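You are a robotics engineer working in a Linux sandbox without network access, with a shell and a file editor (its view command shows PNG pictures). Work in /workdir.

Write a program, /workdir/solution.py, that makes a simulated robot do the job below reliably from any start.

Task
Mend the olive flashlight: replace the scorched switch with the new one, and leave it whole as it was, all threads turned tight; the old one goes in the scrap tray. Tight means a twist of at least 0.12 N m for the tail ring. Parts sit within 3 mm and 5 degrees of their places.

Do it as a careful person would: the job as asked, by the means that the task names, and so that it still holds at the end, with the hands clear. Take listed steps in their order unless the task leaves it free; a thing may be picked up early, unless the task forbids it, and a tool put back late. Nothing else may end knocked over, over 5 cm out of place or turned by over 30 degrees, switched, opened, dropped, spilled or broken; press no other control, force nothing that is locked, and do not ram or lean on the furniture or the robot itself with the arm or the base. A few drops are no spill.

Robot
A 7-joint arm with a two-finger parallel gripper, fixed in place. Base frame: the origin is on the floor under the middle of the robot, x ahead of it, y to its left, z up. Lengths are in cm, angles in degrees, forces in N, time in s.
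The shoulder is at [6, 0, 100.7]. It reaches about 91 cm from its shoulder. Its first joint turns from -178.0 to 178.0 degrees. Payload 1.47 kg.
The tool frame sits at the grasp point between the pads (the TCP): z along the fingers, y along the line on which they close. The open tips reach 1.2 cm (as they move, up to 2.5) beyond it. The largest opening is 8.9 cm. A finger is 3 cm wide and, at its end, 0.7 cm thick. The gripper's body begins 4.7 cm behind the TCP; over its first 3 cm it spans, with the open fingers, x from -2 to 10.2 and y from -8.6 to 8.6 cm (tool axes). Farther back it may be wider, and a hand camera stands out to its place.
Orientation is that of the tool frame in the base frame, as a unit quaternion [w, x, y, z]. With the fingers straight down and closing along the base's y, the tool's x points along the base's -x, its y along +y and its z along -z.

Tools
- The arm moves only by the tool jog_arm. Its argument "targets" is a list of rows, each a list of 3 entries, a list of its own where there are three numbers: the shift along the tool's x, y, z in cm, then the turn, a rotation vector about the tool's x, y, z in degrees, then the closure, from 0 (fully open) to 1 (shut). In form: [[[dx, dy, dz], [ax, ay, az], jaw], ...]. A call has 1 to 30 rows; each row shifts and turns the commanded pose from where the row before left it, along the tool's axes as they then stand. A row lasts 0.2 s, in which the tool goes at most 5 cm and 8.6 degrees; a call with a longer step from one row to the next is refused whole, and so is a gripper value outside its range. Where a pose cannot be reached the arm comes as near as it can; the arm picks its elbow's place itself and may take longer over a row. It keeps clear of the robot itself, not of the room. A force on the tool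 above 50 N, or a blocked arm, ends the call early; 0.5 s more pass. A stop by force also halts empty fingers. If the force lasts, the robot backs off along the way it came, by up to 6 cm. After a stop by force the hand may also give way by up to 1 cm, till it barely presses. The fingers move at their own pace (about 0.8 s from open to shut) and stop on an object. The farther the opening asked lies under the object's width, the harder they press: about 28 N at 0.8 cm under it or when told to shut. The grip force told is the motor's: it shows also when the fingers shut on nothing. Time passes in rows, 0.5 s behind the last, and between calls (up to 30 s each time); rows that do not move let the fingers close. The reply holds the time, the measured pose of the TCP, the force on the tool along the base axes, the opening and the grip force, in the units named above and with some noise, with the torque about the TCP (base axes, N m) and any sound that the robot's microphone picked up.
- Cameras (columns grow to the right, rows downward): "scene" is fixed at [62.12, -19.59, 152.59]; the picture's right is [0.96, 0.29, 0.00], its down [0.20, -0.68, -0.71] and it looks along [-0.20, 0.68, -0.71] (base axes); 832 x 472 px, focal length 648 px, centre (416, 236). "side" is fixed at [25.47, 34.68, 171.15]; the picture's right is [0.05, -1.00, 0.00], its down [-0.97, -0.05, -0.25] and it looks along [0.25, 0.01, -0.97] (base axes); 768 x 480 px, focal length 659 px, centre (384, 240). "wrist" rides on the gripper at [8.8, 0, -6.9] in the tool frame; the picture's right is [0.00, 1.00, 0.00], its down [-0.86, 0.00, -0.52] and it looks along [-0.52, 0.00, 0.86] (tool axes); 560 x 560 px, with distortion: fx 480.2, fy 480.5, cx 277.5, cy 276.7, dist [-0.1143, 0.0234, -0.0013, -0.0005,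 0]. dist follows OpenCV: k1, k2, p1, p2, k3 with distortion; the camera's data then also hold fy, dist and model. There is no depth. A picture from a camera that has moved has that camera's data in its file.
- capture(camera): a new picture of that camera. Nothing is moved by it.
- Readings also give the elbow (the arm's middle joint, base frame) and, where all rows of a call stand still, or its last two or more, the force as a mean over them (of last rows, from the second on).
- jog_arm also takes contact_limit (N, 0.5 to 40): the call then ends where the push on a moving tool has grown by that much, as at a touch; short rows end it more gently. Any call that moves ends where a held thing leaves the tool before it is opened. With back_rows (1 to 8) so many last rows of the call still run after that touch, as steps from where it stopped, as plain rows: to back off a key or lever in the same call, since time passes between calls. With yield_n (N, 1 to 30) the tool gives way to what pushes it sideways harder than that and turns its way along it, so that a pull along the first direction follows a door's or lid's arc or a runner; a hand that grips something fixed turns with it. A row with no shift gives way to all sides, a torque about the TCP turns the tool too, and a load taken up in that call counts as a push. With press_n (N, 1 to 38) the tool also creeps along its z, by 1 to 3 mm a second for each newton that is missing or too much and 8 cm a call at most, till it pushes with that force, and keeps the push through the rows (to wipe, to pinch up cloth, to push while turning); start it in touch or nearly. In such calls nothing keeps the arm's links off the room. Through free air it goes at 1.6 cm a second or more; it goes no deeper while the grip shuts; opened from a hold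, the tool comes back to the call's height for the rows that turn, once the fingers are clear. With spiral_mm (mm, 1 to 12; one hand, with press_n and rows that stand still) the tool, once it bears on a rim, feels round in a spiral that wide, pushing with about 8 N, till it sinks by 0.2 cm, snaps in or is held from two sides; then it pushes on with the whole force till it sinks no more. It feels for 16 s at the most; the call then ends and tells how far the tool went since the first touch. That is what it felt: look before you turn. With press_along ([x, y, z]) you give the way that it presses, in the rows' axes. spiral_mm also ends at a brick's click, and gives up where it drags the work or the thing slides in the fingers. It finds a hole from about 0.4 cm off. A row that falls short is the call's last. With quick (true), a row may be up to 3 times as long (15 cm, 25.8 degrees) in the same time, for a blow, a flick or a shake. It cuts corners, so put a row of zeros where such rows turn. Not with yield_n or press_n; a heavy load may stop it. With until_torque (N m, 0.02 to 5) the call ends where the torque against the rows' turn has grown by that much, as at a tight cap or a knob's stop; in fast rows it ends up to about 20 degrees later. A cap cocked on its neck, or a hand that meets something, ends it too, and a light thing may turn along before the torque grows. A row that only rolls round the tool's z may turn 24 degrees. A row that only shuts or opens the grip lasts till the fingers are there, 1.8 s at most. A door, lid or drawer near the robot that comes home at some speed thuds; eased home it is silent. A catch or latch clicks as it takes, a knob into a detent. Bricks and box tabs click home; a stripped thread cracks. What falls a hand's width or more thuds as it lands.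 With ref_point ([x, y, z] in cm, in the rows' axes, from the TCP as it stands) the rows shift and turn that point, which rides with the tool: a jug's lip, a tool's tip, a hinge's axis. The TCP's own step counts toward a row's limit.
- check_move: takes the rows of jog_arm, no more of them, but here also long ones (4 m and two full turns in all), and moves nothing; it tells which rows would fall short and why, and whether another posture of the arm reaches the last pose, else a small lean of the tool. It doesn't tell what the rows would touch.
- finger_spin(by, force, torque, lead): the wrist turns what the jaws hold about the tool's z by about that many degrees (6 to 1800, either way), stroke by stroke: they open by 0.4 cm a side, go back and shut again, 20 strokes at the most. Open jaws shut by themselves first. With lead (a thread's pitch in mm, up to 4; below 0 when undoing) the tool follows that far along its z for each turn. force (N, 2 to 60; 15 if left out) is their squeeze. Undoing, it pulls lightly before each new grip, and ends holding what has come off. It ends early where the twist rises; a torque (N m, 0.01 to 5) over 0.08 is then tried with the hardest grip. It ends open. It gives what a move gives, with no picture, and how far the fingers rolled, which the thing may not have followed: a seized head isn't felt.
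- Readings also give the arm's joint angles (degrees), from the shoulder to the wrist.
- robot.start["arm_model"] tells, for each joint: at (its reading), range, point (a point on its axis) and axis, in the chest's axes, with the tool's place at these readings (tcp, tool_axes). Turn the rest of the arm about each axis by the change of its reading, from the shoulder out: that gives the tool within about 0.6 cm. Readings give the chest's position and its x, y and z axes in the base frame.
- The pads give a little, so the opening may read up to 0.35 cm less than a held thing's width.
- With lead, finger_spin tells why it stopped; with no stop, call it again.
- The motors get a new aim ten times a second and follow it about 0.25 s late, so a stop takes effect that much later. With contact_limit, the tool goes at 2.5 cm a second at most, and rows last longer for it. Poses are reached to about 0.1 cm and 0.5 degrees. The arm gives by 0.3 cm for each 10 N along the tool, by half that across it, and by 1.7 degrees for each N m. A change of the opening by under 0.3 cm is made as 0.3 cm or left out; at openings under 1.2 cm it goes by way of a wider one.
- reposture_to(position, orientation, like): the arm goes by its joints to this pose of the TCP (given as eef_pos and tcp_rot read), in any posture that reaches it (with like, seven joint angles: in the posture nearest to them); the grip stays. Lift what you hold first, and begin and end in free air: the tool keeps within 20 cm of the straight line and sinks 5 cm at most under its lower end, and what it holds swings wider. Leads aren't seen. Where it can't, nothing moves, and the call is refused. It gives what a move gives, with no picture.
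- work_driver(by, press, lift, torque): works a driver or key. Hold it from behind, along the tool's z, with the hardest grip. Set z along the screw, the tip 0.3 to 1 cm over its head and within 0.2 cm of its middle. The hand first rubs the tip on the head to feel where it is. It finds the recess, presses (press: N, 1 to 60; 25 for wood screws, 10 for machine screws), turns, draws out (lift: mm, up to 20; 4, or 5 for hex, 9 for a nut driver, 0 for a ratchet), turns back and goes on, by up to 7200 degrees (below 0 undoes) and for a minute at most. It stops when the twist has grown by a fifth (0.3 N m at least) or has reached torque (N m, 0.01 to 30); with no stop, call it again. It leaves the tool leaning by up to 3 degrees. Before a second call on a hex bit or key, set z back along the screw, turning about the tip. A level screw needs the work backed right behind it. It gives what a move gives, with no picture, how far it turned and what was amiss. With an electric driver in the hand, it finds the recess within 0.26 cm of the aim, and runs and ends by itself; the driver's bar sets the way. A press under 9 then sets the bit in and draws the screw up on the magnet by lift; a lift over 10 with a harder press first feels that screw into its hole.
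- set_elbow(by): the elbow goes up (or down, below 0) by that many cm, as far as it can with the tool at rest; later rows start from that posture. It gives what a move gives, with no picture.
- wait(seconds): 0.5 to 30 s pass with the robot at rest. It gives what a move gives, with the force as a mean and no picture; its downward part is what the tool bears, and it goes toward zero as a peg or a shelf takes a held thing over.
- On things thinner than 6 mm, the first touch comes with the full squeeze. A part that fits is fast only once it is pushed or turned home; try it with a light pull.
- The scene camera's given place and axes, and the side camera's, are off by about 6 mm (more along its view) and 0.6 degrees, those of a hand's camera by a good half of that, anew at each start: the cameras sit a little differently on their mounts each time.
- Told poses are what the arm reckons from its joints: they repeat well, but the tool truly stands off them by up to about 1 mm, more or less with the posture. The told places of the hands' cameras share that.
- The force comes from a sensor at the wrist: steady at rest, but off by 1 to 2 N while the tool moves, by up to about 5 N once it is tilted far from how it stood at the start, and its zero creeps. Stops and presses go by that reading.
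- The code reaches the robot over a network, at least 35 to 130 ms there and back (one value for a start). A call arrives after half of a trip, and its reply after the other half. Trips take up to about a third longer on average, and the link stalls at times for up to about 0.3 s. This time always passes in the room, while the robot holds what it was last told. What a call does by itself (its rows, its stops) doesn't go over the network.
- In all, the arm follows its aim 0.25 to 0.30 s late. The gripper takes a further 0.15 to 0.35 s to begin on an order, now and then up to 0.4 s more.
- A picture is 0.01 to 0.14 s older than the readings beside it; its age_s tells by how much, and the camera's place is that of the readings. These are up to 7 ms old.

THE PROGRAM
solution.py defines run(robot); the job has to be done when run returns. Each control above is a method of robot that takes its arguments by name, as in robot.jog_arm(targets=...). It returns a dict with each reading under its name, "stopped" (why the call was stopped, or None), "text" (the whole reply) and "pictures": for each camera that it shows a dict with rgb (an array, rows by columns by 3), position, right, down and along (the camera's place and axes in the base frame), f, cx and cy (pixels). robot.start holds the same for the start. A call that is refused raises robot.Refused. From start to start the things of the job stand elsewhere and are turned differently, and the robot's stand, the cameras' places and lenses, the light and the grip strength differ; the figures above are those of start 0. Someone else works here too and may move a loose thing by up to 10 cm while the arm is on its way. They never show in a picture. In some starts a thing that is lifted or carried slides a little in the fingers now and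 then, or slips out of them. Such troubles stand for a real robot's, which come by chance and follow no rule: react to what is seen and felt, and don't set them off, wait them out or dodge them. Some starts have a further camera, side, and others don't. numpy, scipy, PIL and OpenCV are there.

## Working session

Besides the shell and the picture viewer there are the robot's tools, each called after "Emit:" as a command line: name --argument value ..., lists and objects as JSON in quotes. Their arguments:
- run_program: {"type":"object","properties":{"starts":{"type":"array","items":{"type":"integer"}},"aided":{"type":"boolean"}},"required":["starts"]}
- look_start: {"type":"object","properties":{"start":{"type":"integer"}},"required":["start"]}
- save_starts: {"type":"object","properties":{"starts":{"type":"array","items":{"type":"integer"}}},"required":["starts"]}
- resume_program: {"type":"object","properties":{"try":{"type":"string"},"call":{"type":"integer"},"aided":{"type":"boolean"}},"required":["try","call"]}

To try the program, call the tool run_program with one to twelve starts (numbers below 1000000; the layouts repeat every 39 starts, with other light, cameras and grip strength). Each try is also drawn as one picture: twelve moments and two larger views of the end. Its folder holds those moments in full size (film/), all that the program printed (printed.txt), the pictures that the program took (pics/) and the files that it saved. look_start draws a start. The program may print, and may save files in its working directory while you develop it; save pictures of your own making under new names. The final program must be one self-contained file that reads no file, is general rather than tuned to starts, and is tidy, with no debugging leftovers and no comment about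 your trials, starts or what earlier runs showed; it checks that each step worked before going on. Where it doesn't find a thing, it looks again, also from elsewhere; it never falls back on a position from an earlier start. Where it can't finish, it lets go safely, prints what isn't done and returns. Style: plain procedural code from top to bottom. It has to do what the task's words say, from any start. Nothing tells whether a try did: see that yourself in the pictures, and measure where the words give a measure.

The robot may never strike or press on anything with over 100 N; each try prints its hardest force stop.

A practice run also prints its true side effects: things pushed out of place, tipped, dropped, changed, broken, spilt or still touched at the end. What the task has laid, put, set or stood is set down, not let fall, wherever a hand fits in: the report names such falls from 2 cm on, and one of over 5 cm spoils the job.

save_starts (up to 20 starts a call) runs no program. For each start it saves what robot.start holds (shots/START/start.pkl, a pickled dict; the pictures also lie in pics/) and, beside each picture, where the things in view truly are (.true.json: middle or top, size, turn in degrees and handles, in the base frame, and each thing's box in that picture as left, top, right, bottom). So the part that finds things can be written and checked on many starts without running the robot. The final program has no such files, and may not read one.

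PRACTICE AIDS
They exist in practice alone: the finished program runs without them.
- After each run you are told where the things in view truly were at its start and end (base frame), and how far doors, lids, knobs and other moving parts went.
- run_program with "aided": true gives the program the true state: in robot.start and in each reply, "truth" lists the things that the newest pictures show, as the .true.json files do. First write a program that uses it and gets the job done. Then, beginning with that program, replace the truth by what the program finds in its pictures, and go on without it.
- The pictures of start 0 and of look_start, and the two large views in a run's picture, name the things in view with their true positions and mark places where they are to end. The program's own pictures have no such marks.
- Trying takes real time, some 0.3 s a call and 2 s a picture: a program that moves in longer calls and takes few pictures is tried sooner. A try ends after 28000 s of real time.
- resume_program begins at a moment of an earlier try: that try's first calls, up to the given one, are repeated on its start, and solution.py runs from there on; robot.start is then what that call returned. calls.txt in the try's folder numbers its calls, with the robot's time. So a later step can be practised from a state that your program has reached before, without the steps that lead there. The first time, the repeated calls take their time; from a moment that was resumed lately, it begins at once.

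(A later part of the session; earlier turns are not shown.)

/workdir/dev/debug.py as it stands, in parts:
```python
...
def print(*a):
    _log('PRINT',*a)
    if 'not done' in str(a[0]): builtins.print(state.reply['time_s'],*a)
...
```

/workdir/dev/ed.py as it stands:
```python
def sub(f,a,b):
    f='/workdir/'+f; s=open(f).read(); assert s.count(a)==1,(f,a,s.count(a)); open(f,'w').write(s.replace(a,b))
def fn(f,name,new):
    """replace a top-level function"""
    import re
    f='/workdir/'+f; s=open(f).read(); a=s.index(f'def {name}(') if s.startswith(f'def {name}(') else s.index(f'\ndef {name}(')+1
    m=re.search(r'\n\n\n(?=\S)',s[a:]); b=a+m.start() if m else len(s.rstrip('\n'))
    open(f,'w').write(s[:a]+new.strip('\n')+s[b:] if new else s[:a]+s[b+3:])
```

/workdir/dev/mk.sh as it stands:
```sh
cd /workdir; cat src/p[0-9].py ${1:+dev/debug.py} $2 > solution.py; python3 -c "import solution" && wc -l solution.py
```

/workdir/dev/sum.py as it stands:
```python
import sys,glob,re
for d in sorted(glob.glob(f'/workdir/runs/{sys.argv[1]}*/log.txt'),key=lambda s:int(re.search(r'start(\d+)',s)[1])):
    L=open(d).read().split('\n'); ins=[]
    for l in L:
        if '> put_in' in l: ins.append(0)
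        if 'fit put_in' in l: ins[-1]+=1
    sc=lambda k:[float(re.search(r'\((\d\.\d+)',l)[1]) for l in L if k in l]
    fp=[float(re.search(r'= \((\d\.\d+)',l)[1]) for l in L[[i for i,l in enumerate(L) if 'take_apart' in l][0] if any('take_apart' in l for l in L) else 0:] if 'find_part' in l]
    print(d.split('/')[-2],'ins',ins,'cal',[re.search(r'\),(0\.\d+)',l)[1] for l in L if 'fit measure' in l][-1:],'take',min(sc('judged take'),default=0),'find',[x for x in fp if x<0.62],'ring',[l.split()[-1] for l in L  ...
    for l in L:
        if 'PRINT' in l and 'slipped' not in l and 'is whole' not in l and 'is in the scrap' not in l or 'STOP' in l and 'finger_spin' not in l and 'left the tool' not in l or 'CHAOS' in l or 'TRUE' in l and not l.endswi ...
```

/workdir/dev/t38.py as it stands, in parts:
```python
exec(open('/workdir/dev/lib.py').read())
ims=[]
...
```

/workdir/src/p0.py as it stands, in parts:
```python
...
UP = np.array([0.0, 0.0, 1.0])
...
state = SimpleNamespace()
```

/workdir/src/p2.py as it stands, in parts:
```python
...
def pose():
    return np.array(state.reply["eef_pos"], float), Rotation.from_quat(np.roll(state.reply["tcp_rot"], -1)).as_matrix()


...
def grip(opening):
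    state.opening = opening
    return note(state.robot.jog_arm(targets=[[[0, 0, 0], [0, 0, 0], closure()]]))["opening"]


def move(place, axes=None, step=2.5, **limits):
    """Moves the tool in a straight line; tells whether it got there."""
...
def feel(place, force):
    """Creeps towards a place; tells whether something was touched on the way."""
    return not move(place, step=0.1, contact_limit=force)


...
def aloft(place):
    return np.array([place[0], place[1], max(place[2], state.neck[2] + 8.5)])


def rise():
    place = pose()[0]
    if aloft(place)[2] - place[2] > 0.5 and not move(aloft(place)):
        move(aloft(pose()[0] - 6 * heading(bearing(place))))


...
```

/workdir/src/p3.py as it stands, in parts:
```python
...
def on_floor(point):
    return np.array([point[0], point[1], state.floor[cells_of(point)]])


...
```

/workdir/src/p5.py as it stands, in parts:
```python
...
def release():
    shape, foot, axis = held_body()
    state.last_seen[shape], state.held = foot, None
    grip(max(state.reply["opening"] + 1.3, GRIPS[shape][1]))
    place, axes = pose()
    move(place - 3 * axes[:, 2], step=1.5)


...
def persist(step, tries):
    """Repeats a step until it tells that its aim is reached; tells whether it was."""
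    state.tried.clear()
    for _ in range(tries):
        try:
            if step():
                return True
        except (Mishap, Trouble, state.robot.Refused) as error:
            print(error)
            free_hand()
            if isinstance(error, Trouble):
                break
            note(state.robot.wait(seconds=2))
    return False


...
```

Emit:
run_program --starts '[200,201,202,203,204,205,206,207,208,209,210,211]'

```text
start 200: the program ran to its end; ended at 594 s after 342 calls; force stops 0; side effects: none; picture: runs/028_start200/film.png
truly, at the start (base frame, cm): new switch middle [46.0, 39.7, 77.1], turned 104.0 degrees; switch boot middle [51.2, 45.6, 90.4], turned -45.0 degrees; tail ring middle [51.2, 45.6, 89.1], turned -45.0 degrees; scrap top [58.3, 35.5, 76.5], turned -59.0 degrees
truly, at the end (base frame, cm): new switch middle [51.3, 45.6, 88.9], turned 98.0 degrees; switch boot middle [51.3, 45.6, 90.4], turned -63.0 degrees; tail ring middle [51.3, 45.6, 89.1], turned 171.0 degrees; scorched switch middle [58.5, 35.9, 77.5], turned -74.0 degrees; scrap top [58.3, 35.5, 76.5], turned -59.0 degrees; olive flashlight middle [51.3, 45.6, 82.8], turned -45.0 degrees; alcohol bottle cap middle [74.9, 48.8, 89.4], turned -35.0 degrees; scrap tray middle [58.3, 35.5, 77.3], turned -59.0 degrees; alcohol bottle middle [74.9, 48.8, 83.0], turned -35.0 degrees; fume fan rotor middle [86.0, 48.4, 86.2], turned to 0.0 degrees (shut 0.0, open 360.0); fume fan middle [86.2, 48.1, 84.5], turned -135.0 degrees; lab beaker middle [75.6, 59.4, 80.8], turned -45.0 degrees; repair board middle [40.3, 59.9, 76.8], turned -32.0 degrees; soldering iron cord middle [59.6, 66.8, 76.7]; solder station heat dial middle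 [70.0, 68.5, 79.5], turned to -120.0 degrees (shut -120.0, open 120.0)
truly, parts that move: fume fan rotor turns from 0 (shut) to 360 (open) degrees: 0 at the start, 0 to 0 on the way, 0 at the end; solder station heat dial turns from -120 (shut) to 120 (open) degrees: -120 at the start, -120 to -120 on the way, -120 at the end; solder station power switch turns from -12 (shut) to 12 (open) degrees: -12 at the start, -12 to -12 on the way, -12 at the end; top drawer unit drawer slides from 0 (shut) to 455 (open) mm: 0 at the start, 0 to 0 on the way, 0 at the end

start 201: the program ran to its end; ended at 529 s after 319 calls; force stops 0; side effects: none; picture: runs/028_start201/film.png
truly, at the start (base frame, cm): new switch middle [37.3, 57.5, 77.1], turned -99.0 degrees; switch boot middle [54.8, 42.1, 90.4], turned -45.0 degrees; tail ring middle [54.8, 42.1, 89.1], turned -45.0 degrees; scrap top [67.2, 32.0, 76.5], turned -41.0 degrees; olive flashlight middle [54.8, 42.1, 82.8], turned -45.0 degrees; repair board middle [45.0, 51.7, 76.8], turned -47.0 degrees
truly, at the end (base frame, cm): switch boot middle [54.8, 42.1, 90.4], turned -61.0 degrees; tail ring middle [54.8, 42.1, 89.1], turned -26.0 degrees; scorched switch middle [67.2, 32.2, 77.5], turned -58.0 degrees; scrap top [67.2, 32.0, 76.5], turned -41.0 degrees; olive flashlight middle [54.8, 42.1, 82.8], turned -46.0 degrees; alcohol bottle cap middle [78.5, 45.3, 89.4], turned -35.0 degrees; scrap tray middle [67.2, 32.0, 77.3], turned -41.0 degrees; alcohol bottle middle [78.5, 45.3, 83.0], turned -35.0 degrees; fume fan rotor middle [89.5, 44.9, 86.2], turned to 0.0 degrees (shut 0.0, open 360.0); fume fan switch middle [83.6, 44.4, 77.8], turned to -12.0 degrees (shut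 -12.0, open 12.0); fume fan middle [89.8, 44.6, 84.5], turned -135.0 degrees; lab beaker middle [79.2, 55.9, 80.8], turned -45.0 degrees; repair board middle [45.0, 51.7, 76.8], turned -47.0 degrees; soldering iron cord middle [63.1, 63.2, 76.7]; solder station power switch middle [76.5, 63.2, 79.4], turned to -12.0 degrees (shut -12.0, open 12.0); solder station heat dial middle [73.5, 65.0, 79.5], turned to -120.0 degrees (shut -120.0, open 120.0)
truly, parts that move: solder station heat dial turns from -120 (shut) to 120 (open) degrees: -120 at the start, -120 to -120 on the way, -120 at the end; fume fan switch turns from -12 (shut) to 12 (open) degrees: -12 at the start, -12 to -12 on the way, -12 at the end; solder station power switch turns from -12 (shut) to 12 (open) degrees: -12 at the start, -12 to -12 on the way, -12 at the end; fume fan rotor turns from 0 (shut) to 360 (open) degrees: 0 at the start, 0 to 0 on the way, 0 at the end

start 202: the program ran to its end; ended at 658 s after 386 calls; force stops 0; side effects: none; picture: runs/028_start202/film.png
truly, at the start (base frame, cm): new switch middle [56.8, 15.9, 77.1], turned -48.0 degrees; switch boot middle [58.3, 24.4, 90.4], turned -45.0 degrees; tail ring middle [58.3, 24.4, 89.1], turned -45.0 degrees; scrap top [67.4, 10.2, 76.5], turned -41.0 degrees
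truly, at the end (base frame, cm): switch boot middle [58.4, 24.4, 90.4], turned -44.0 degrees; tail ring middle [58.3, 24.4, 89.1], turned -66.0 degrees; scorched switch middle [68.4, 10.4, 77.5], turned -73.0 degrees; scrap top [68.0, 10.0, 76.5], turned -41.0 degrees; scrap tray middle [68.0, 10.0, 77.3], turned -41.0 degrees; alcohol bottle cap middle [82.0, 27.6, 89.4], turned -35.0 degrees; olive flashlight middle [58.3, 24.4, 82.8], turned -44.0 degrees; alcohol bottle middle [82.0, 27.6, 83.0], turned -35.0 degrees; fume fan rotor middle [93.1, 27.2, 86.2], turned to 0.0 degrees (shut 0.0, open 360.0); fume fan middle [93.3, 26.9, 84.5], turned -135.0 degrees; lab beaker middle [82.7, 38.2, 80.8], turned -45.0 degrees; repair board middle [47.7, 36.8, 76.8], turned -14.0 degrees; soldering iron cord middle [66.7, 45.5, 76.7]; solder station power switch middle [80.0, 45.5, 79.4], turned to -12.0 degrees (shut -12.0, open 12.0); red plug middle [98.3, -4.9, 74.6], turned -45.0 degrees; solder station heat dial middle [77.1, 47.3, 79.5], turned to -120.0 degrees (shut -120.0, open 120.0)
truly, parts that move: fume fan rotor turns from 0 (shut) to 360 (open) degrees: 0 at the start, 0 to 0 on the way, 0 at the end; solder station heat dial turns from -120 (shut) to 120 (open) degrees: -120 at the start, -120 to -120 on the way, -120 at the end; solder station power switch turns from -12 (shut) to 12 (open) degrees: -12 at the start, -12 to -12 on the way, -12 at the end; top drawer unit drawer slides from 0 (shut) to 455 (open) mm: 0 at the start, 0 to 0 on the way, 0 at the end

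start 203: the program ran to its end; ended at 558 s after 323 calls; force stops 0; side effects: none; picture: runs/028_start203/film.png
truly, at the start (base frame, cm): new switch middle [63.4, 21.9, 77.1], turned -49.0 degrees; switch boot middle [65.4, 31.5, 90.4], turned -45.0 degrees; tail ring middle [65.4, 31.5, 89.1], turned -45.0 degrees; scrap top [75.3, 16.7, 76.5], turned -58.0 degrees
truly, at the end (base frame, cm): new switch middle [65.4, 31.5, 88.9], turned -40.0 degrees; switch boot middle [65.4, 31.5, 90.4], turned -133.0 degrees; tail ring middle [65.4, 31.5, 89.1], turned -54.0 degrees; scorched switch middle [75.3, 16.8, 77.5], turned -43.0 degrees; scrap top [75.3, 16.7, 76.5], turned -58.0 degrees; scrap tray middle [75.3, 16.7, 77.3], turned -58.0 degrees; olive flashlight middle [65.4, 31.5, 82.8], turned -44.0 degrees; alcohol bottle cap middle [89.1, 34.7, 89.4], turned -35.0 degrees; alcohol bottle middle [89.1, 34.7, 83.0], turned -35.0 degrees; fume fan middle [100.4, 34.0, 84.5], turned -135.0 degrees; lab beaker middle [89.8, 45.3, 80.8], turned -45.0 degrees; repair board middle [54.4, 46.0, 76.8], turned -22.0 degrees; soldering iron cord middle [73.7, 52.6, 76.7]; red plug middle [105.4, 2.2, 74.6], turned -45.0 degrees
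truly, parts that move: solder station heat dial turns from -120 (shut) to 120 (open) degrees: -120 at the start, -120 to -120 on the way, -120 at the end; solder station power switch turns from -12 (shut) to 12 (open) degrees: -12 at the start, -12 to -12 on the way, -12 at the end; fume fan rotor turns from 0 (shut) to 360 (open) degrees: 0 at the start, 0 to 0 on the way, 0 at the end; top drawer unit drawer slides from 0 (shut) to 455 (open) mm: 0 at the start, 0 to 0 on the way, 0 at the end

start 204: the program ran to its end; ended at 517 s after 314 calls; force stops 0; side effects: none; picture: runs/028_start204/film.png
truly, at the start (base frame, cm): new switch middle [39.1, 57.1, 77.7], turned 175.0 degrees; switch boot middle [51.2, 45.6, 90.4], turned -45.0 degrees; tail ring middle [51.2, 45.6, 89.1], turned -45.0 degrees; scrap top [59.9, 35.4, 76.5], turned -37.0 degrees; olive flashlight middle [51.2, 45.6, 82.8], turned -45.0 degrees; repair board middle [41.8, 54.3, 76.8], turned -56.0 degrees; scrap tray middle [59.9, 35.4, 77.3], turned -37.0 degrees
truly, at the end (base frame, cm): new switch middle [51.2, 45.6, 88.9], turned 158.0 degrees; switch boot middle [51.2, 45.6, 90.4], turned -42.0 degrees; tail ring middle [51.2, 45.6, 89.1], turned 7.0 degrees; scorched switch middle [60.3, 35.9, 77.5], turned -45.0 degrees; scrap top [59.9, 35.4, 76.5], turned -37.0 degrees; alcohol bottle cap middle [74.9, 48.8, 89.4], turned -35.0 degrees; olive flashlight middle [51.2, 45.6, 82.8], turned -45.0 degrees; scrap tray middle [59.9, 35.4, 77.3], turned -37.0 degrees; alcohol bottle middle [74.9, 48.8, 83.0], turned -35.0 degrees; fume fan rotor middle [86.0, 48.4, 86.2], turned to 0.0 degrees (shut 0.0, open 360.0); fume fan middle [86.2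, 48.1, 84.5], turned -135.0 degrees; lab beaker middle [75.6, 59.4, 80.8], turned -45.0 degrees; repair board middle [41.8, 54.3, 76.8], turned -56.0 degrees; soldering iron cord middle [59.6, 66.8, 76.7]; solder station power switch middle [72.9, 66.8, 79.4], turned to -12.0 degrees (shut -12.0, open 12.0); solder station heat dial middle [70.0, 68.5, 79.5], turned to -120.0 degrees (shut -120.0, open 120.0)
truly, parts that move: solder station heat dial turns from -120 (shut) to 120 (open) degrees: -120 at the start, -120 to -120 on the way, -120 at the end; solder station power switch turns from -12 (shut) to 12 (open) degrees: -12 at the start, -12 to -12 on the way, -12 at the end; fume fan rotor turns from 0 (shut) to 360 (open) degrees: 0 at the start, 0 to 0 on the way, 0 at the end

start 205: the program ran to its end; ended at 533 s after 320 calls; force stops 0; side effects: none; picture: runs/028_start205/film.png
truly, at the start (base frame, cm): new switch middle [56.7, 42.8, 77.7], turned 103.0 degrees; switch boot middle [65.4, 31.5, 90.4], turned -45.0 degrees; tail ring middle [65.4, 31.5, 89.1], turned -45.0 degrees; scrap top [76.2, 24.6, 76.5], turned -51.0 degrees; olive flashlight middle [65.4, 31.5, 82.8], turned -45.0 degrees; repair board middle [51.8, 42.5, 76.8], turned -53.0 degrees
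truly, at the end (base frame, cm): new switch middle [65.4, 31.5, 88.9], turned 73.0 degrees; switch boot middle [65.4, 31.5, 90.4], turned -45.0 degrees; tail ring middle [65.4, 31.5, 89.1], turned -18.0 degrees; scorched switch middle [76.3, 24.7, 77.5], turned -45.0 degrees; scrap top [76.2, 24.6, 76.5], turned -51.0 degrees; olive flashlight middle [65.4, 31.5, 82.8], turned -45.0 degrees; alcohol bottle cap middle [89.1, 34.7, 89.4], turned -35.0 degrees; scrap tray middle [76.2, 24.6, 77.3], turned -51.0 degrees; alcohol bottle middle [89.1, 34.7, 83.0], turned -35.0 degrees; fume fan middle [100.4, 34.0, 84.5], turned -135.0 degrees; lab beaker middle [89.8, 45.3, 80.8], turned -45.0 degrees; repair board middle [51.8, 42.5, 76.8], turned -53.0 degrees; soldering iron cord middle [73.7, 52.6, 76.7]; solder station heat dial middle [84.1, 54.4, 79.5], turned to -120.0 degrees (shut -120.0, open 120.0); solder station middle [88.4, 60.1, 79.5], turned -45.0 degrees
truly, parts that move: solder station heat dial turns from -120 (shut) to 120 (open) degrees: -120 at the start, -120 to -120 on the way, -120 at the end; fume fan rotor turns from 0 (shut) to 360 (open) degrees: 0 at the start, 0 to 0 on the way, 0 at the end; solder station power switch turns from -12 (shut) to 12 (open) degrees: -12 at the start, -12 to -12 on the way, -12 at the end

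start 206: the program ran to its end; ended at 539 s after 309 calls; force stops 0; side effects: none; picture: runs/028_start206/film.png
truly, at the start (base frame, cm): new switch middle [44.3, 29.1, 77.2], turned -32.0 degrees; switch boot middle [54.8, 28.0, 90.4], turned -45.0 degrees; tail ring middle [54.8, 28.0, 89.1], turned -45.0 degrees; scrap top [67.1, 15.7, 76.5], turned -55.0 degrees; repair board middle [45.3, 37.9, 76.8], turned -24.0 degrees; olive flashlight middle [54.8, 28.0, 82.8], turned -45.0 degrees; solder spool middle [48.5, 63.3, 78.2], turned -15.0 degrees; nail brush middle [38.5, 69.0, 77.8], turned -40.0 degrees; soldering iron cord middle [63.1, 49.1, 76.7]; soldering iron middle [61.8, 64.7, 80.7], turned 45.0 degrees
truly, at the end (base frame, cm): new switch middle [54.8, 27.9, 88.9], turned 73.0 degrees; switch boot middle [54.8, 27.9, 90.4], turned -42.0 degrees; tail ring middle [54.8, 27.9, 89.1], turned 98.0 degrees; scorched switch middle [67.7, 16.1, 77.5], turned -58.0 degrees; scrap top [67.1, 15.7, 76.5], turned -55.0 degrees; alcohol bottle cap middle [78.5, 31.1, 89.4], turned -35.0 degrees; scrap tray middle [67.1, 15.7, 77.3], turned -55.0 degrees; olive flashlight middle [54.8, 27.9, 82.8], turned -46.0 degrees; alcohol bottle middle [78.5, 31.1, 83.0], turned -35.0 degrees; fume fan switch middle [83.6, 30.2, 77.8], turned to -12.0 degrees (shut -12.0, open 12.0); fume fan middle [89.8, 30.4, 84.5], turned -135.0 degrees; lab beaker middle [79.2, 41.8, 80.8], turned -45.0 degrees; repair board middle [45.3, 37.9, 76.8], turned -24.0 degrees; solder station power switch middle [76.5, 49.1, 79.4], turned to -12.0 degrees (shut -12.0, open 12.0); soldering iron cord middle [63.1, 49.1, 76.7]; solder station heat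 dial middle [73.5, 50.8, 79.5], turned to -120.0 degrees (shut -120.0, open 120.0)
truly, parts that move: solder station heat dial turns from -120 (shut) to 120 (open) degrees: -120 at the start, -120 to -120 on the way, -120 at the end; solder station power switch turns from -12 (shut) to 12 (open) degrees: -12 at the start, -12 to -12 on the way, -12 at the end; fume fan rotor turns from 0 (shut) to 360 (open) degrees: 0 at the start, 0 to 0 on the way, 0 at the end; fume fan switch turns from -12 (shut) to 12 (open) degrees: -12 at the start, -12 to -12 on the way, -12 at the end; top drawer unit drawer slides from 0 (shut) to 455 (open) mm: 0 at the start, 0 to 0 on the way, 0 at the end

start 207: the program ran to its end; ended at 602 s after 345 calls; force stops 0; side effects: none; picture: runs/028_start207/film.png
truly, at the start (base frame, cm): new switch middle [54.6, 55.8, 77.1], turned -107.0 degrees; switch boot middle [51.2, 45.6, 90.4], turned -45.0 degrees; tail ring middle [51.2, 45.6, 89.1], turned -45.0 degrees; scrap top [65.7, 38.8, 76.5], turned -62.0 degrees; repair board middle [38.3, 58.6, 76.8], turned -71.0 degrees
truly, at the end (base frame, cm): new switch middle [51.2, 45.6, 88.9], turned -144.0 degrees; switch boot middle [51.2, 45.6, 90.4], turned -89.0 degrees; tail ring middle [51.2, 45.6, 89.1], turned 110.0 degrees; scorched switch middle [65.9, 39.0, 77.5], turned 16.0 degrees; scrap top [65.7, 38.9, 76.5], turned -62.0 degrees; alcohol bottle cap middle [74.9, 48.8, 89.4], turned -35.0 degrees; olive flashlight middle [51.2, 45.6, 82.8], turned -46.0 degrees; scrap tray middle [65.7, 38.9, 77.3], turned -62.0 degrees; alcohol bottle middle [74.9, 48.8, 83.0], turned -35.0 degrees; fume fan rotor middle [86.0, 48.4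, 86.2], turned to 0.0 degrees (shut 0.0, open 360.0); fume fan switch middle [80.1, 47.9, 77.8], turned to -12.0 degrees (shut -12.0, open 12.0); fume fan middle [86.2, 48.1, 84.5], turned -135.0 degrees; lab beaker middle [75.6, 59.4, 80.8], turned -45.0 degrees; soldering iron cord middle [59.6, 66.8, 76.7]; solder station heat dial middle [70.0, 68.5, 79.5], turned to -120.0 degrees (shut -120.0, open 120.0); repair board middle [38.3, 58.6, 76.8], turned -71.0 degrees
truly, parts that move: solder station heat dial turns from -120 (shut) to 120 (open) degrees: -120 at the start, -120 to -120 on the way, -120 at the end; fume fan rotor turns from 0 (shut) to 360 (open) degrees: 0 at the start, 0 to 0 on the way, 0 at the end; solder station power switch turns from -12 (shut) to 12 (open) degrees: -12 at the start, -12 to -12 on the way, -12 at the end; fume fan switch turns from -12 (shut) to 12 (open) degrees: -12 at the start, -12 to -12 on the way, -12 at the end

start 208: the program ran to its end; ended at 534 s after 313 calls; force stops 0; side effects: none; picture: runs/028_start208/film.png
truly, at the start (base frame, cm): new switch middle [61.0, 41.0, 77.1], turned 105.0 degrees; switch boot middle [51.3, 38.6, 90.4], turned -45.0 degrees; tail ring middle [51.3, 38.6, 89.1], turned -45.0 degrees; scrap top [64.4, 29.6, 76.5], turned -75.0 degrees
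truly, at the end (base frame, cm): switch boot middle [51.3, 38.6, 90.4], turned -35.0 degrees; tail ring middle [51.2, 38.6, 89.1], turned -128.0 degrees; scorched switch middle [64.7, 29.8, 77.5], turned -36.0 degrees; scrap top [64.4, 29.6, 76.5], turned -75.0 degrees; alcohol bottle cap middle [74.9, 41.7, 89.4], turned -35.0 degrees; scrap tray middle [64.4, 29.6, 77.3], turned -75.0 degrees; alcohol bottle middle [74.9, 41.7, 83.0], turned -35.0 degrees; olive flashlight middle [51.2, 38.6, 82.8], turned -44.0 degrees; fume fan rotor middle [86.0, 41.3, 86.2], turned to 0.0 degrees (shut 0.0, open 360.0); fume fan switch middle [80.1, 40.9, 77.8], turned to -12.0 degrees (shut -12.0, open 12.0); fume fan middle [86.3, 41.0, 84.5], turned -135.0 degrees; lab beaker middle [75.6, 52.4, 80.8], turned -45.0 degrees; repair board middle [45.4, 51.6, 76.8], turned -46.0 degrees; solder station heat dial middle [70.0, 61.4, 79.5], turned to -120.0 degrees (shut -120.0, open 120.0); soldering iron cord middle [59.6, 59.7, 76.7]; red plug middle [91.2, 9.2, 74.6], turned -45.0 degrees
truly, parts that move: fume fan rotor turns from 0 (shut) to 360 (open) degrees: 0 at the start, 0 to 0 on the way, 0 at the end; solder station heat dial turns from -120 (shut) to 120 (open) degrees: -120 at the start, -120 to -120 on the way, -120 at the end; solder station power switch turns from -12 (shut) to 12 (open) degrees: -12 at the start, -12 to -12 on the way, -12 at the end; fume fan switch turns from -12 (shut) to 12 (open) degrees: -12 at the start, -12 to -12 on the way, -12 at the end; top drawer unit drawer slides from 0 (shut) to 455 (open) mm: 0 at the start, 0 to 0 on the way, 0 at the end

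start 209: the program ran to its end; ended at 546 s after 314 calls; force stops 0; side effects: none; picture: runs/028_start209/film.png
truly, at the start (base frame, cm): new switch middle [57.9, 39.0, 77.1], turned -125.0 degrees; switch boot middle [58.3, 24.4, 90.4], turned -45.0 degrees; tail ring middle [58.3, 24.4, 89.1], turned -45.0 degrees; scrap top [71.9, 18.2, 76.5], turned -23.0 degrees
truly, at the end (base frame, cm): new switch middle [58.3, 24.4, 88.9], turned -138.0 degrees; switch boot middle [58.3, 24.4, 90.4], turned -44.0 degrees; tail ring middle [58.3, 24.4, 89.1], turned 153.0 degrees; scorched switch middle [71.7, 18.6, 77.5], turned -44.0 degrees; scrap top [71.9, 18.2, 76.5], turned -23.0 degrees; alcohol bottle cap middle [82.0, 27.6, 89.4], turned -35.0 degrees; olive flashlight middle [58.3, 24.4, 82.8], turned -46.0 degrees; scrap tray middle [71.9, 18.2, 77.3], turned -23.0 degrees; alcohol bottle middle [82.0, 27.6, 83.0], turned -35.0 degrees; fume fan middle [93.3, 26.9, 84.5], turned -135.0 degrees; lab beaker middle [82.7, 38.2, 80.8], turned -45.0 degrees; repair board middle [46.3, 34.2, 76.8], turned -44.0 degrees; soldering iron cord middle [66.7, 45.6, 76.7]; solder station power switch middle [80.0, 45.6, 79.4], turned to -12.0 degrees (shut -12.0, open 12.0); solder station heat dial middle [77.1, 47.3, 79.5], turned to -120.0 degrees (shut -120.0, open 120.0); solder station middle [81.3, 53.1, 79.5], turned -45.0 degrees
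truly, parts that move: solder station heat dial turns from -120 (shut) to 120 (open) degrees: -120 at the start, -120 to -120 on the way, -120 at the end; solder station power switch turns from -12 (shut) to 12 (open) degrees: -12 at the start, -12 to -12 on the way, -12 at the end; fume fan rotor turns from 0 (shut) to 360 (open) degrees: 0 at the start, 0 to 0 on the way, 0 at the end; top drawer unit drawer slides from 0 (shut) to 455 (open) mm: 0 at the start, 0 to 0 on the way, 0 at the end

start 210: the program ran to its end; ended at 528 s after 327 calls; force stops 0; side effects: none; picture: runs/028_start210/film.png
truly, at the start (base frame, cm): new switch middle [27.4, 47.7, 77.7], turned 44.0 degrees; switch boot middle [40.6, 35.0, 90.4], turned -45.0 degrees; tail ring middle [40.6, 35.0, 89.1], turned -45.0 degrees; scrap top [51.9, 28.6, 76.5], turned -36.0 degrees; olive flashlight middle [40.6, 35.0, 82.8], turned -45.0 degrees; scrap tray middle [51.9, 28.6, 77.3], turned -36.0 degrees; alcohol bottle cap middle [64.3, 38.2, 89.4], turned -35.0 degrees
truly, at the end (base frame, cm): switch boot middle [40.7, 35.0, 90.4], turned -44.0 degrees; tail ring middle [40.7, 35.0, 89.1], turned -67.0 degrees; scorched switch middle [52.3, 28.9, 77.5], turned -74.0 degrees; scrap top [51.9, 28.6, 76.5], turned -36.0 degrees; alcohol bottle cap middle [64.3, 38.2, 89.4], turned -35.0 degrees; olive flashlight middle [40.7, 35.0, 82.8], turned -45.0 degrees; scrap tray middle [51.9, 28.6, 77.3], turned -36.0 degrees; alcohol bottle middle [64.3, 38.2, 83.0], turned -35.0 degrees; fume fan rotor middle [75.4, 37.8, 86.2], turned to 0.0 degrees (shut 0.0, open 360.0); fume fan middle [75.6, 37.5, 84.5], turned -135.0 degrees; lab beaker middle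 [65.0, 48.8, 80.8], turned -45.0 degrees; solder station power switch middle [62.3, 56.2, 79.4], turned to -12.0 degrees (shut -12.0, open 12.0); soldering iron cord middle [49.0, 56.2, 76.7]; solder station heat dial middle [59.4, 57.9, 79.5], turned to -120.0 degrees (shut -120.0, open 120.0); repair board middle [29.9, 47.0, 76.8], turned -27.0 degrees; solder station middle [63.6, 63.7, 79.5], turned -45.0 degrees
truly, parts that move: solder station heat dial turns from -120 (shut) to 120 (open) degrees: -120 at the start, -120 to -120 on the way, -120 at the end; solder station power switch turns from -12 (shut) to 12 (open) degrees: -12 at the start, -12 to -12 on the way, -12 at the end; fume fan switch turns from -12 (shut) to 12 (open) degrees: -12 at the start, -12 to -12 on the way, -12 at the end; fume fan rotor turns from 0 (shut) to 360 (open) degrees: 0 at the start, 0 to 0 on the way, 0 at the end

start 211: the program ran to its end; ended at 544 s after 309 calls; force stops 0; side effects: none; picture: runs/028_start211/film.png
truly, at the start (base frame, cm): new switch middle [46.4, 42.9, 77.1], turned 3.0 degrees; switch boot middle [61.9, 27.9, 90.4], turned -45.0 degrees; tail ring middle [61.9, 27.9, 89.1], turned -45.0 degrees; scrap top [70.4, 16.4, 76.5], turned -52.0 degrees; repair board middle [52.6, 35.8, 76.8], turned -52.0 degrees; olive flashlight middle [61.9, 27.9, 82.8], turned -45.0 degrees
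truly, at the end (base frame, cm): new switch middle [61.9, 27.9, 88.9], turned -20.0 degrees; switch boot middle [61.9, 27.9, 90.4], turned -42.0 degrees; tail ring middle [61.9, 27.9, 89.1], turned -176.0 degrees; scorched switch middle [70.9, 16.8, 77.5], turned -75.0 degrees; scrap top [70.4, 16.4, 76.5], turned -52.0 degrees; alcohol bottle cap middle [85.6, 31.1, 89.4], turned -35.0 degrees; scrap tray middle [70.4, 16.4, 77.3], turned -52.0 degrees; olive flashlight middle [61.9, 27.9, 82.8], turned -46.0 degrees; alcohol bottle middle [85.6, 31.1, 83.0], turned -35.0 degrees; fume fan rotor middle [96.6, 30.7, 86.2], turned to 0.0 degrees (shut 0.0, open 360.0); fume fan middle [96.9, 30.4, 84.5], turned -135.0 degrees; lab beaker middle [86.3, 41.7, 80.8], turned -45.0 degrees; repair board middle [52.6, 35.8, 76.8], turned -52.0 degrees; soldering iron cord middle [70.2, 49.1, 76.7]; solder station heat dial middle [80.6, 50.8, 79.5], turned to -120.0 degrees (shut -120.0, open 120.0); red plug middle [101.8, -1.4, 74.6], turned -45.0 degrees
truly, parts that move: solder station heat dial turns from -120 (shut) to 120 (open) degrees: -120 at the start, -120 to -120 on the way, -120 at the end; fume fan rotor turns from 0 (shut) to 360 (open) degrees: 0 at the start, 0 to 0 on the way, 0 at the end; solder station power switch turns from -12 (shut) to 12 (open) degrees: -12 at the start, -12 to -12 on the way, -12 at the end; top drawer unit drawer slides from 0 (shut) to 455 (open) mm: 0 at the start, 0 to 0 on the way, 0 at the end
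```

```bash
cd /workdir && python3 dev/sum.py 028; grep -h "PRINT\|SOUND" runs/028*/log.txt | sed 's/SOUND [0-9.]* //' | sort | uniq -c; grep -h "STOP finger_spin" runs/028*/log.txt | cut -c1-250 | tail -5
```

```text
028_start200 ins [1, 1, 1, 1] cal ['0.66'] take 0.66 find [] ring ['90.39', '90.39'] rect ['0.69', '0.14', '0.33', '0.98', '1.11', '1.13']
      REFUSED reposture_to it found no way there; nothing moved
028_start201 ins [1, 1, 1, 1] cal ['0.68'] take 0.65 find [] ring ['90.42', '90.42'] rect ['0.69', '0.12', '0.65', '0.58', '0.64', '0.93']
028_start202 ins [1, 1, 1, 1] cal ['0.69'] take 0.01 find [] ring ['90.38', '90.39'] rect ['0.69', '0.10', '1.02', '1.11', '1.07', '1.10']
      PRINT the new switch is not where it was seen
      PRINT something is in the fingers' way at the new switch
028_start203 ins [1, 1, 1, 1] cal ['0.63'] take 0.57 find [0.61, 0.58] ring ['90.24', '90.25'] rect ['0.51', '0.16', '0.72', '0.15', '0.15', '0.89']
028_start204 ins [1, 1, 1, 1] cal ['0.65'] take 0.57 find [] ring ['90.41', '90.38'] rect ['0.69', '0.04', '0.76', '1.10', '1.05', '0.90']
028_start205 ins [1, 1, 1, 1] cal ['0.63'] take 0.67 find [] ring ['90.40', '90.38'] rect ['0.69', '0.05', '0.20', '0.06', '0.16', '0.99']
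028_start206 ins [1, 1, 1, 1] cal ['0.63'] take 0.62 find [0.58, 0.59] ring ['90.43', '90.45'] rect ['0.69', '0.07', '0.74', '1.07', '1.07', '1.12']
028_start207 ins [1, 1, 1, 1] cal ['0.62'] take 0.65 find [] ring ['90.47', '90.48'] rect ['0.51', '0.08', '0.33', '0.09', '0.21', '0.86']
028_start208 ins [1, 1, 1, 1] cal ['0.64'] take 0.62 find [] ring ['90.39', '90.39'] rect ['0.51', '0.19', '0.26', '0.67', '0.86', '0.80']
028_start209 ins [1, 1, 1, 1] cal ['0.64'] take 0.69 find [] ring ['90.21', '90.21'] rect ['0.69', '0.03', '0.95', '0.89', '0.78', '0.82']
028_start210 ins [1, 2, 1, 1] cal ['0.60'] take 0.53 find [] ring ['90.41', '90.40'] rect ['0.69', '0.12', '0.83', '1.10', '1.04', '1.06']
028_start211 ins [1, 1, 1, 1] cal ['0.65'] take 0.65 find [] ring ['90.36', '90.36'] rect ['0.69', '0.22', '0.27', '0.96', '1.04', '1.00']
      1  PRINT something is in the fingers' way at the new switch
     12  PRINT the flashlight is whole, with the new switch
      1  PRINT the new switch is not where it was seen
     12  PRINT the old switch is in the scrap tray
   STOP finger_spin 490.9 [58.18, 24.35, 90.92] None 1150.0 [0.04, -0.09, 0.01]
   STOP finger_spin 527.5 [58.2, 24.36, 90.95] the twist at the wrist rose to the torque asked for 190.0 [-0.03, -0.13, 0.01]
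   STOP finger_spin 508.6 [40.64, 35.02, 90.83] the twist at the wrist rose to the torque asked for 1066.0 [0.0, -0.04, -0.01]
   STOP finger_spin 489.3 [61.9, 27.82, 91.12] None 1130.0 [0.01, 0.06, 0.01]
   STOP finger_spin 525.5 [61.89, 27.83, 91.1] the twist at the wrist rose to the torque asked for 188.0 [-0.03, 0.05, 0.01]
```

View /workdir/runs/028_start202/film.png

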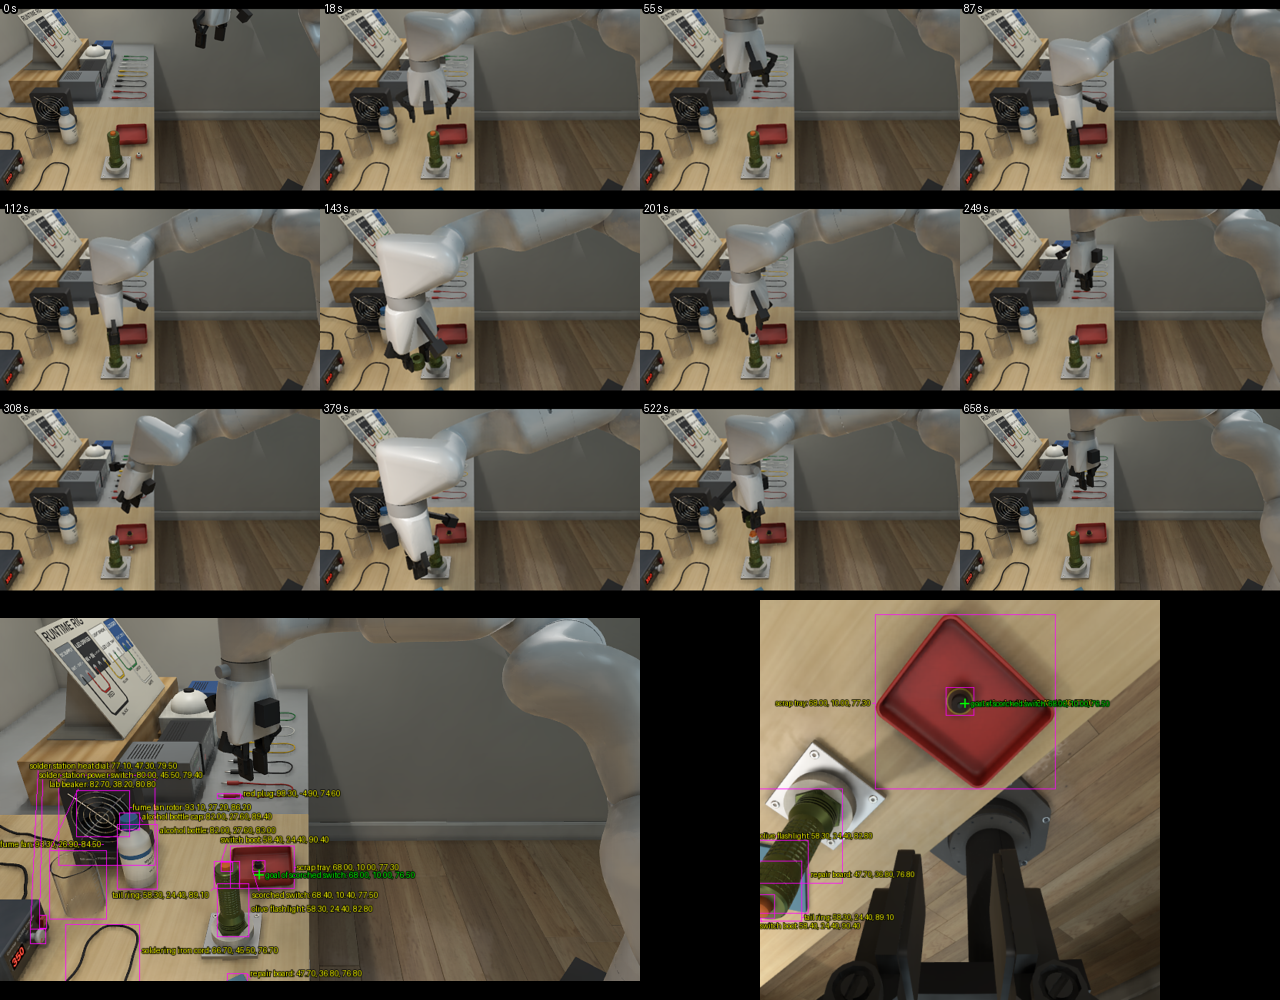

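```bash
cd /workdir && awk '/> locate new switch/{f=1} f{print} /> put_in neck/{exit}' runs/028_start202/log.txt | cut -c1-200; grep -n -B6 -A8 REFUSED runs/028_start200/log.txt | cut -c1-200
```

```text
  > locate new switch t 274.4 call 183
   cheapest list 2.80 = ([57.01 15.86 96.38],z[ 0.  0. -1.]y[ 0.34 -0.94  0.  ])
   pic28 wrist [57.03 15.99 96.39] op 2.76
   find_part pic28 new switch = (0.79,(new switch,[56.92 15.83 76.1 ],[0.   0.01 1.  ]))
  > take pic28 (new switch,[56.92 15.83 76.1 ],[0.   0.01 1.  ]) t 277.6 call 186
   steadied pic28 (new switch,[56.92 15.83 76.1 ],[0.   0.01 1.  ]) False = (new switch,[56.92 15.85 76.08],[0. 0. 1.])
   cheapest list 2.80 arr = ([56.92 15.85 79.6 ],z[-0. -0. -1.]y[-0.97  0.26  0.  ],0)
   pic29 wrist [56.9  15.84 83.63] op 2.76
   judged take (0.01,(new switch,[56.92 15.85 76.08],[-0. -0.  1.]))
 PRINT the new switch is not where it was seen
 > free_hand t 288.2 call 191
 > put_together t 294.8 call 195
  pic30 wrist [58.4  24.37 96.38] op 3.76
  judged in_seat (0.61,(neck,[58.41 24.36 87.85],[0.   0.05 1.  ]))
  top_of_stack (new switch,spacer,boot,tail ring) = (pic30,(neck,[58.41 24.36 87.85],[0.   0.05 1.  ]))
  > locate new switch t 296.9 call 198
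   cheapest list 3.76 = ([56.92 15.85 96.38],z[ 0.  0. -1.]y[-0.87 -0.5   0.  ])
   pic31 wrist [56.93 15.84 96.35] op 3.76
   find_part pic31 new switch = (0.77,(new switch,[61.19 15.18 76.22],[0.53 0.05 0.85]))
  > take pic31 (new switch,[61.19 15.18 76.22],[0.53 0.05 0.85]) t 301.4 call 201
   steadied pic31 (new switch,[61.19 15.18 76.22],[0.53 0.05 0.85]) False = (new switch,[61.19 15.18 76.22],[0.53 0.05 0.85])
   cheapest list 2.50 arr = ([61.67 15.23 79.09],z[ 0.31  0.03 -0.95]y[ 0.09 -1.    0.  ],50)
   pic32 wrist [60.4  15.12 82.88] op 3.48
   judged take (0.79,(new switch,[61.17 15.17 76.24],[0.55 0.04 0.83]))
   steadied pic32 (new switch,[61.17 15.17 76.24],[0.55 0.04 0.83]) False = (new switch,[61.17 15.17 76.24],[0.55 0.04 0.83])
   settle [60.97 15.1  81.6 ] z[ 0.28  0.03 -0.96]y[ 0.09 -1.   -0.01] = True at [60.89 15.09 81.6 ] [-0.7, 1.1, -1.1]
 PRINT something is in the fingers' way at the new switch
 > free_hand t 315.5 call 210
 > put_together t 322.1 call 214
  pic33 wrist [58.41 24.36 96.39] op 4.48
  judged in_seat (0.63,(neck,[58.38 24.35 87.88],[ 0.02 -0.    1.  ]))
  top_of_stack (new switch,spacer,boot,tail ring) = (pic33,(neck,[58.38 24.35 87.88],[ 0.02 -0.    1.  ]))
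  > locate new switch t 324.5 call 217
   cheapest list 4.48 = ([61.74 15.23 96.38],z[ 0.  0. -1.]y[-0.64 -0.77  0.  ])
   pic34 wrist [61.71 15.26 96.4 ] op 4.48
   find_part pic34 new switch = (0.78,(new switch,[61.18 15.16 76.24],[0.56 0.04 0.83]))
  > take pic34 (new switch,[61.18 15.16 76.24],[0.56 0.04 0.83]) t 328.9 call 220
   steadied pic34 (new switch,[61.18 15.16 76.24],[0.56 0.04 0.83]) False = (new switch,[61.18 15.16 76.24],[0.56 0.04 0.83])
   cheapest list 2.20 arr = ([61.75 15.2  79.07],z[ 0.28  0.02 -0.96]y[ 0.08 -1.    0.  ],50)
   pic35 wrist [60.69 15.04 82.91] op 3.16
   judged take (0.81,(new switch,[61.19 15.13 76.25],[0.56 0.05 0.83]))
   steadied pic35 (new switch,[61.19 15.13 76.25],[0.56 0.05 0.83]) False = (new switch,[61.19 15.13 76.25],[0.56 0.05 0.83])
   settle [61.07 15.14 81.58] z[ 0.27  0.02 -0.96]y[ 0.08 -1.    0.  ] = True at [61.07 15.17 81.58] [-0.5, 0.6, -1.1]
   settle [61.77 15.19 79.08] z[ 0.27  0.02 -0.96]y[ 0.08 -1.    0.  ] = True at [61.78 15.23 79.  ] [-0.3, 0.8, -0.9]
   hold (new switch,[61.19 15.13 76.25],[0.56 0.05 0.83]) = None held (new switch,[-1.35  0.    2.48],[ 0.77  0.   -0.64])
  > park t 347.2 call 233
   cheapest list 0.70 = ([47.84 36.56 96.38],z[ 0.  0. -1.]y[ 0.34 -0.94  0.  ])
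   pic36 wrist [48.   36.43 96.39] op 2.4
   free_spots pic36 = ((-18.00,[45.78 37.72 76.68]),(-16.89,[49.78 31.22 76.68]),(-15.27,[47.53 26.72 76.08]),(-14.78,[55.28 32.97 76.08]))
   cheapest list 3.70 arr = ([45.51 38.73 79.43],z[ 0.2  -0.74 -0.64]y[-0.97 -0.26  0.  ])
   feel [45.51 38.73 78.63] 2 = True at [45.54 38.8  79.41] [0.8, 0.4, -0.1]
   > release t 363.4 call 241
 > put_together t 365.6 call 243
  pic37 wrist [58.38 24.38 96.41] op 3.64
  judged in_seat (0.60,(neck,[58.41 24.36 87.85],[0.02 0.05 1.  ]))
  top_of_stack (new switch,spacer,boot,tail ring) = (pic37,(neck,[58.41 24.36 87.85],[0.02 0.05 1.  ]))
  > locate new switch t 371.3 call 247
   cheapest list 3.70 = ([45.81 37.8  96.38],z[ 0.  0. -1.]y[-0.98  0.17  0.  ])
   pic38 wrist [45.76 37.87 96.33] op 3.64
   find_part pic38 new switch = (0.72,(new switch,[45.87 37.75 76.68],[-0.    0.01  1.  ]))
  > take pic38 (new switch,[45.87 37.75 76.68],[-0.    0.01  1.  ]) t 374.9 call 250
   steadied pic38 (new switch,[45.87 37.75 76.68],[-0.    0.01  1.  ]) False = (new switch,[45.87 37.75 76.68],[-0.  0.  1.])
   cheapest list 2.80 arr = ([45.87 37.75 80.19],z[ 0. -0. -1.]y[-0.97  0.26 -0.  ],0)
   pic39 wrist [45.83 37.77 84.25] op 2.76
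   judged take (0.71,(new switch,[45.82 37.76 76.68],[ 0.01 -0.01  1.  ]))
   steadied pic39 (new switch,[45.82 37.76 76.68],[ 0.01 -0.01  1.  ]) False = (new switch,[45.83 37.74 76.68],[ 0. -0.  1.])
   settle [45.83 37.74 82.79] z[-0.  0. -1.]y[-0.97  0.26  0.  ] = True at [45.87 37.82 82.87] [-0.5, 0.1, -0.4]
   settle [45.83 37.74 80.19] z[-0.  0. -1.]y[-0.97  0.26  0.  ] = True at [45.93 37.72 80.15] [-0.3, 0.3, -0.2]
   hold (new switch,[45.83 37.74 76.68],[ 0. -0.  1.]) = None held (new switch,[0.01 0.   3.6 ],[ 0. -0. -1.])
  > put_in neck t 394.0 call 264
139-   hold (new switch,[45.98 39.8  76.09],[0. 0. 1.]) = None held (new switch,[-1.76 -0.    3.45],[ 0.64  0.   -0.77])
140-  > park t 287.6 call 194
141-   cheapest list 0.70 = ([40.22 59.67 96.39],z[ 0.  0. -1.]y[0. 1. 0.])
142-   pic30 wrist [40.22 59.71 96.41] op 1.41
143-   free_spots pic30 = ((-15.62,[38.35 61.05 76.69]),(-14.74,[46.6  53.3  76.09]),(-13.18,[43.85 60.55 76.69]),(-10.06,[47.35 57.3  76.09]))
144-   cheapest list 2.71 arr = ([38.97 60.43 80.46],z[-0.46  0.46 -0.77]y[0.71 0.71 0.  ])
145:   REFUSED reposture_to it found no way there; nothing moved
146-   feel [38.97 60.43 79.66] 2 = True at [38.99 60.45 80.47] [-0.4, 0.3, 0.0]
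147-   > release t 302.6 call 203
148- > put_together t 305.1 call 205
149-  pic31 wrist [51.27 45.74 96.38] op 2.79
150-  judged in_seat (0.60,(neck,[51.25 45.71 87.88],[-0.01  0.    1.  ]))
151-  top_of_stack (new switch,spacer,boot,tail ring) = (pic31,(neck,[51.25 45.71 87.88],[-0.01  0.    1.  ]))
152-  > locate new switch t 309.6 call 209
153-   cheapest list 2.80 = ([38.37 61.07 96.39],z[ 0.  0. -1.]y[0.34 0.94 0.  ])
```

```bash
cd /workdir && cat > /tmp/e.py <<'EOF'
import sys; sys.path.insert(0,'/workdir/dev')
from ed import *
fn('src/p5.py','free_hand','''
def set_down_here():
    """The last resort: lowers the held part straight down until it touches, and lets go."""
    feel(on_floor(pose()[0]) + 2 * UP, 2)
    release()


def free_hand():
    """Sets down what is held, opens the fingers and backs away."""
    for let_go in (park, park, park, set_down_here):
        try:
            if state.held:
                let_go()
        except (Mishap, Trouble, state.robot.Refused) as error:
            print(error)
    if state.reply["opening"] < 5:
        grip(max(state.reply["opening"] + 1, 3.6))
    place, axes = pose()
    if place[2] < aloft(place)[2] - 3:
        move(place - 2.5 * axes[:, 2], step=1.5)
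    rise()
''')
sub('src/p5.py','''    """Repeats a step until it tells that its aim is reached; tells whether it was."""''','''    """Repeats a step until it tells that its aim is reached; tells whether it was.

    After a mishap the hand is freed, and a part that may be rolling gets a moment to come to rest.
    """''')
EOF
python3 /tmp/e.py; sh dev/mk.sh d
```

```text
1364 solution.py
```

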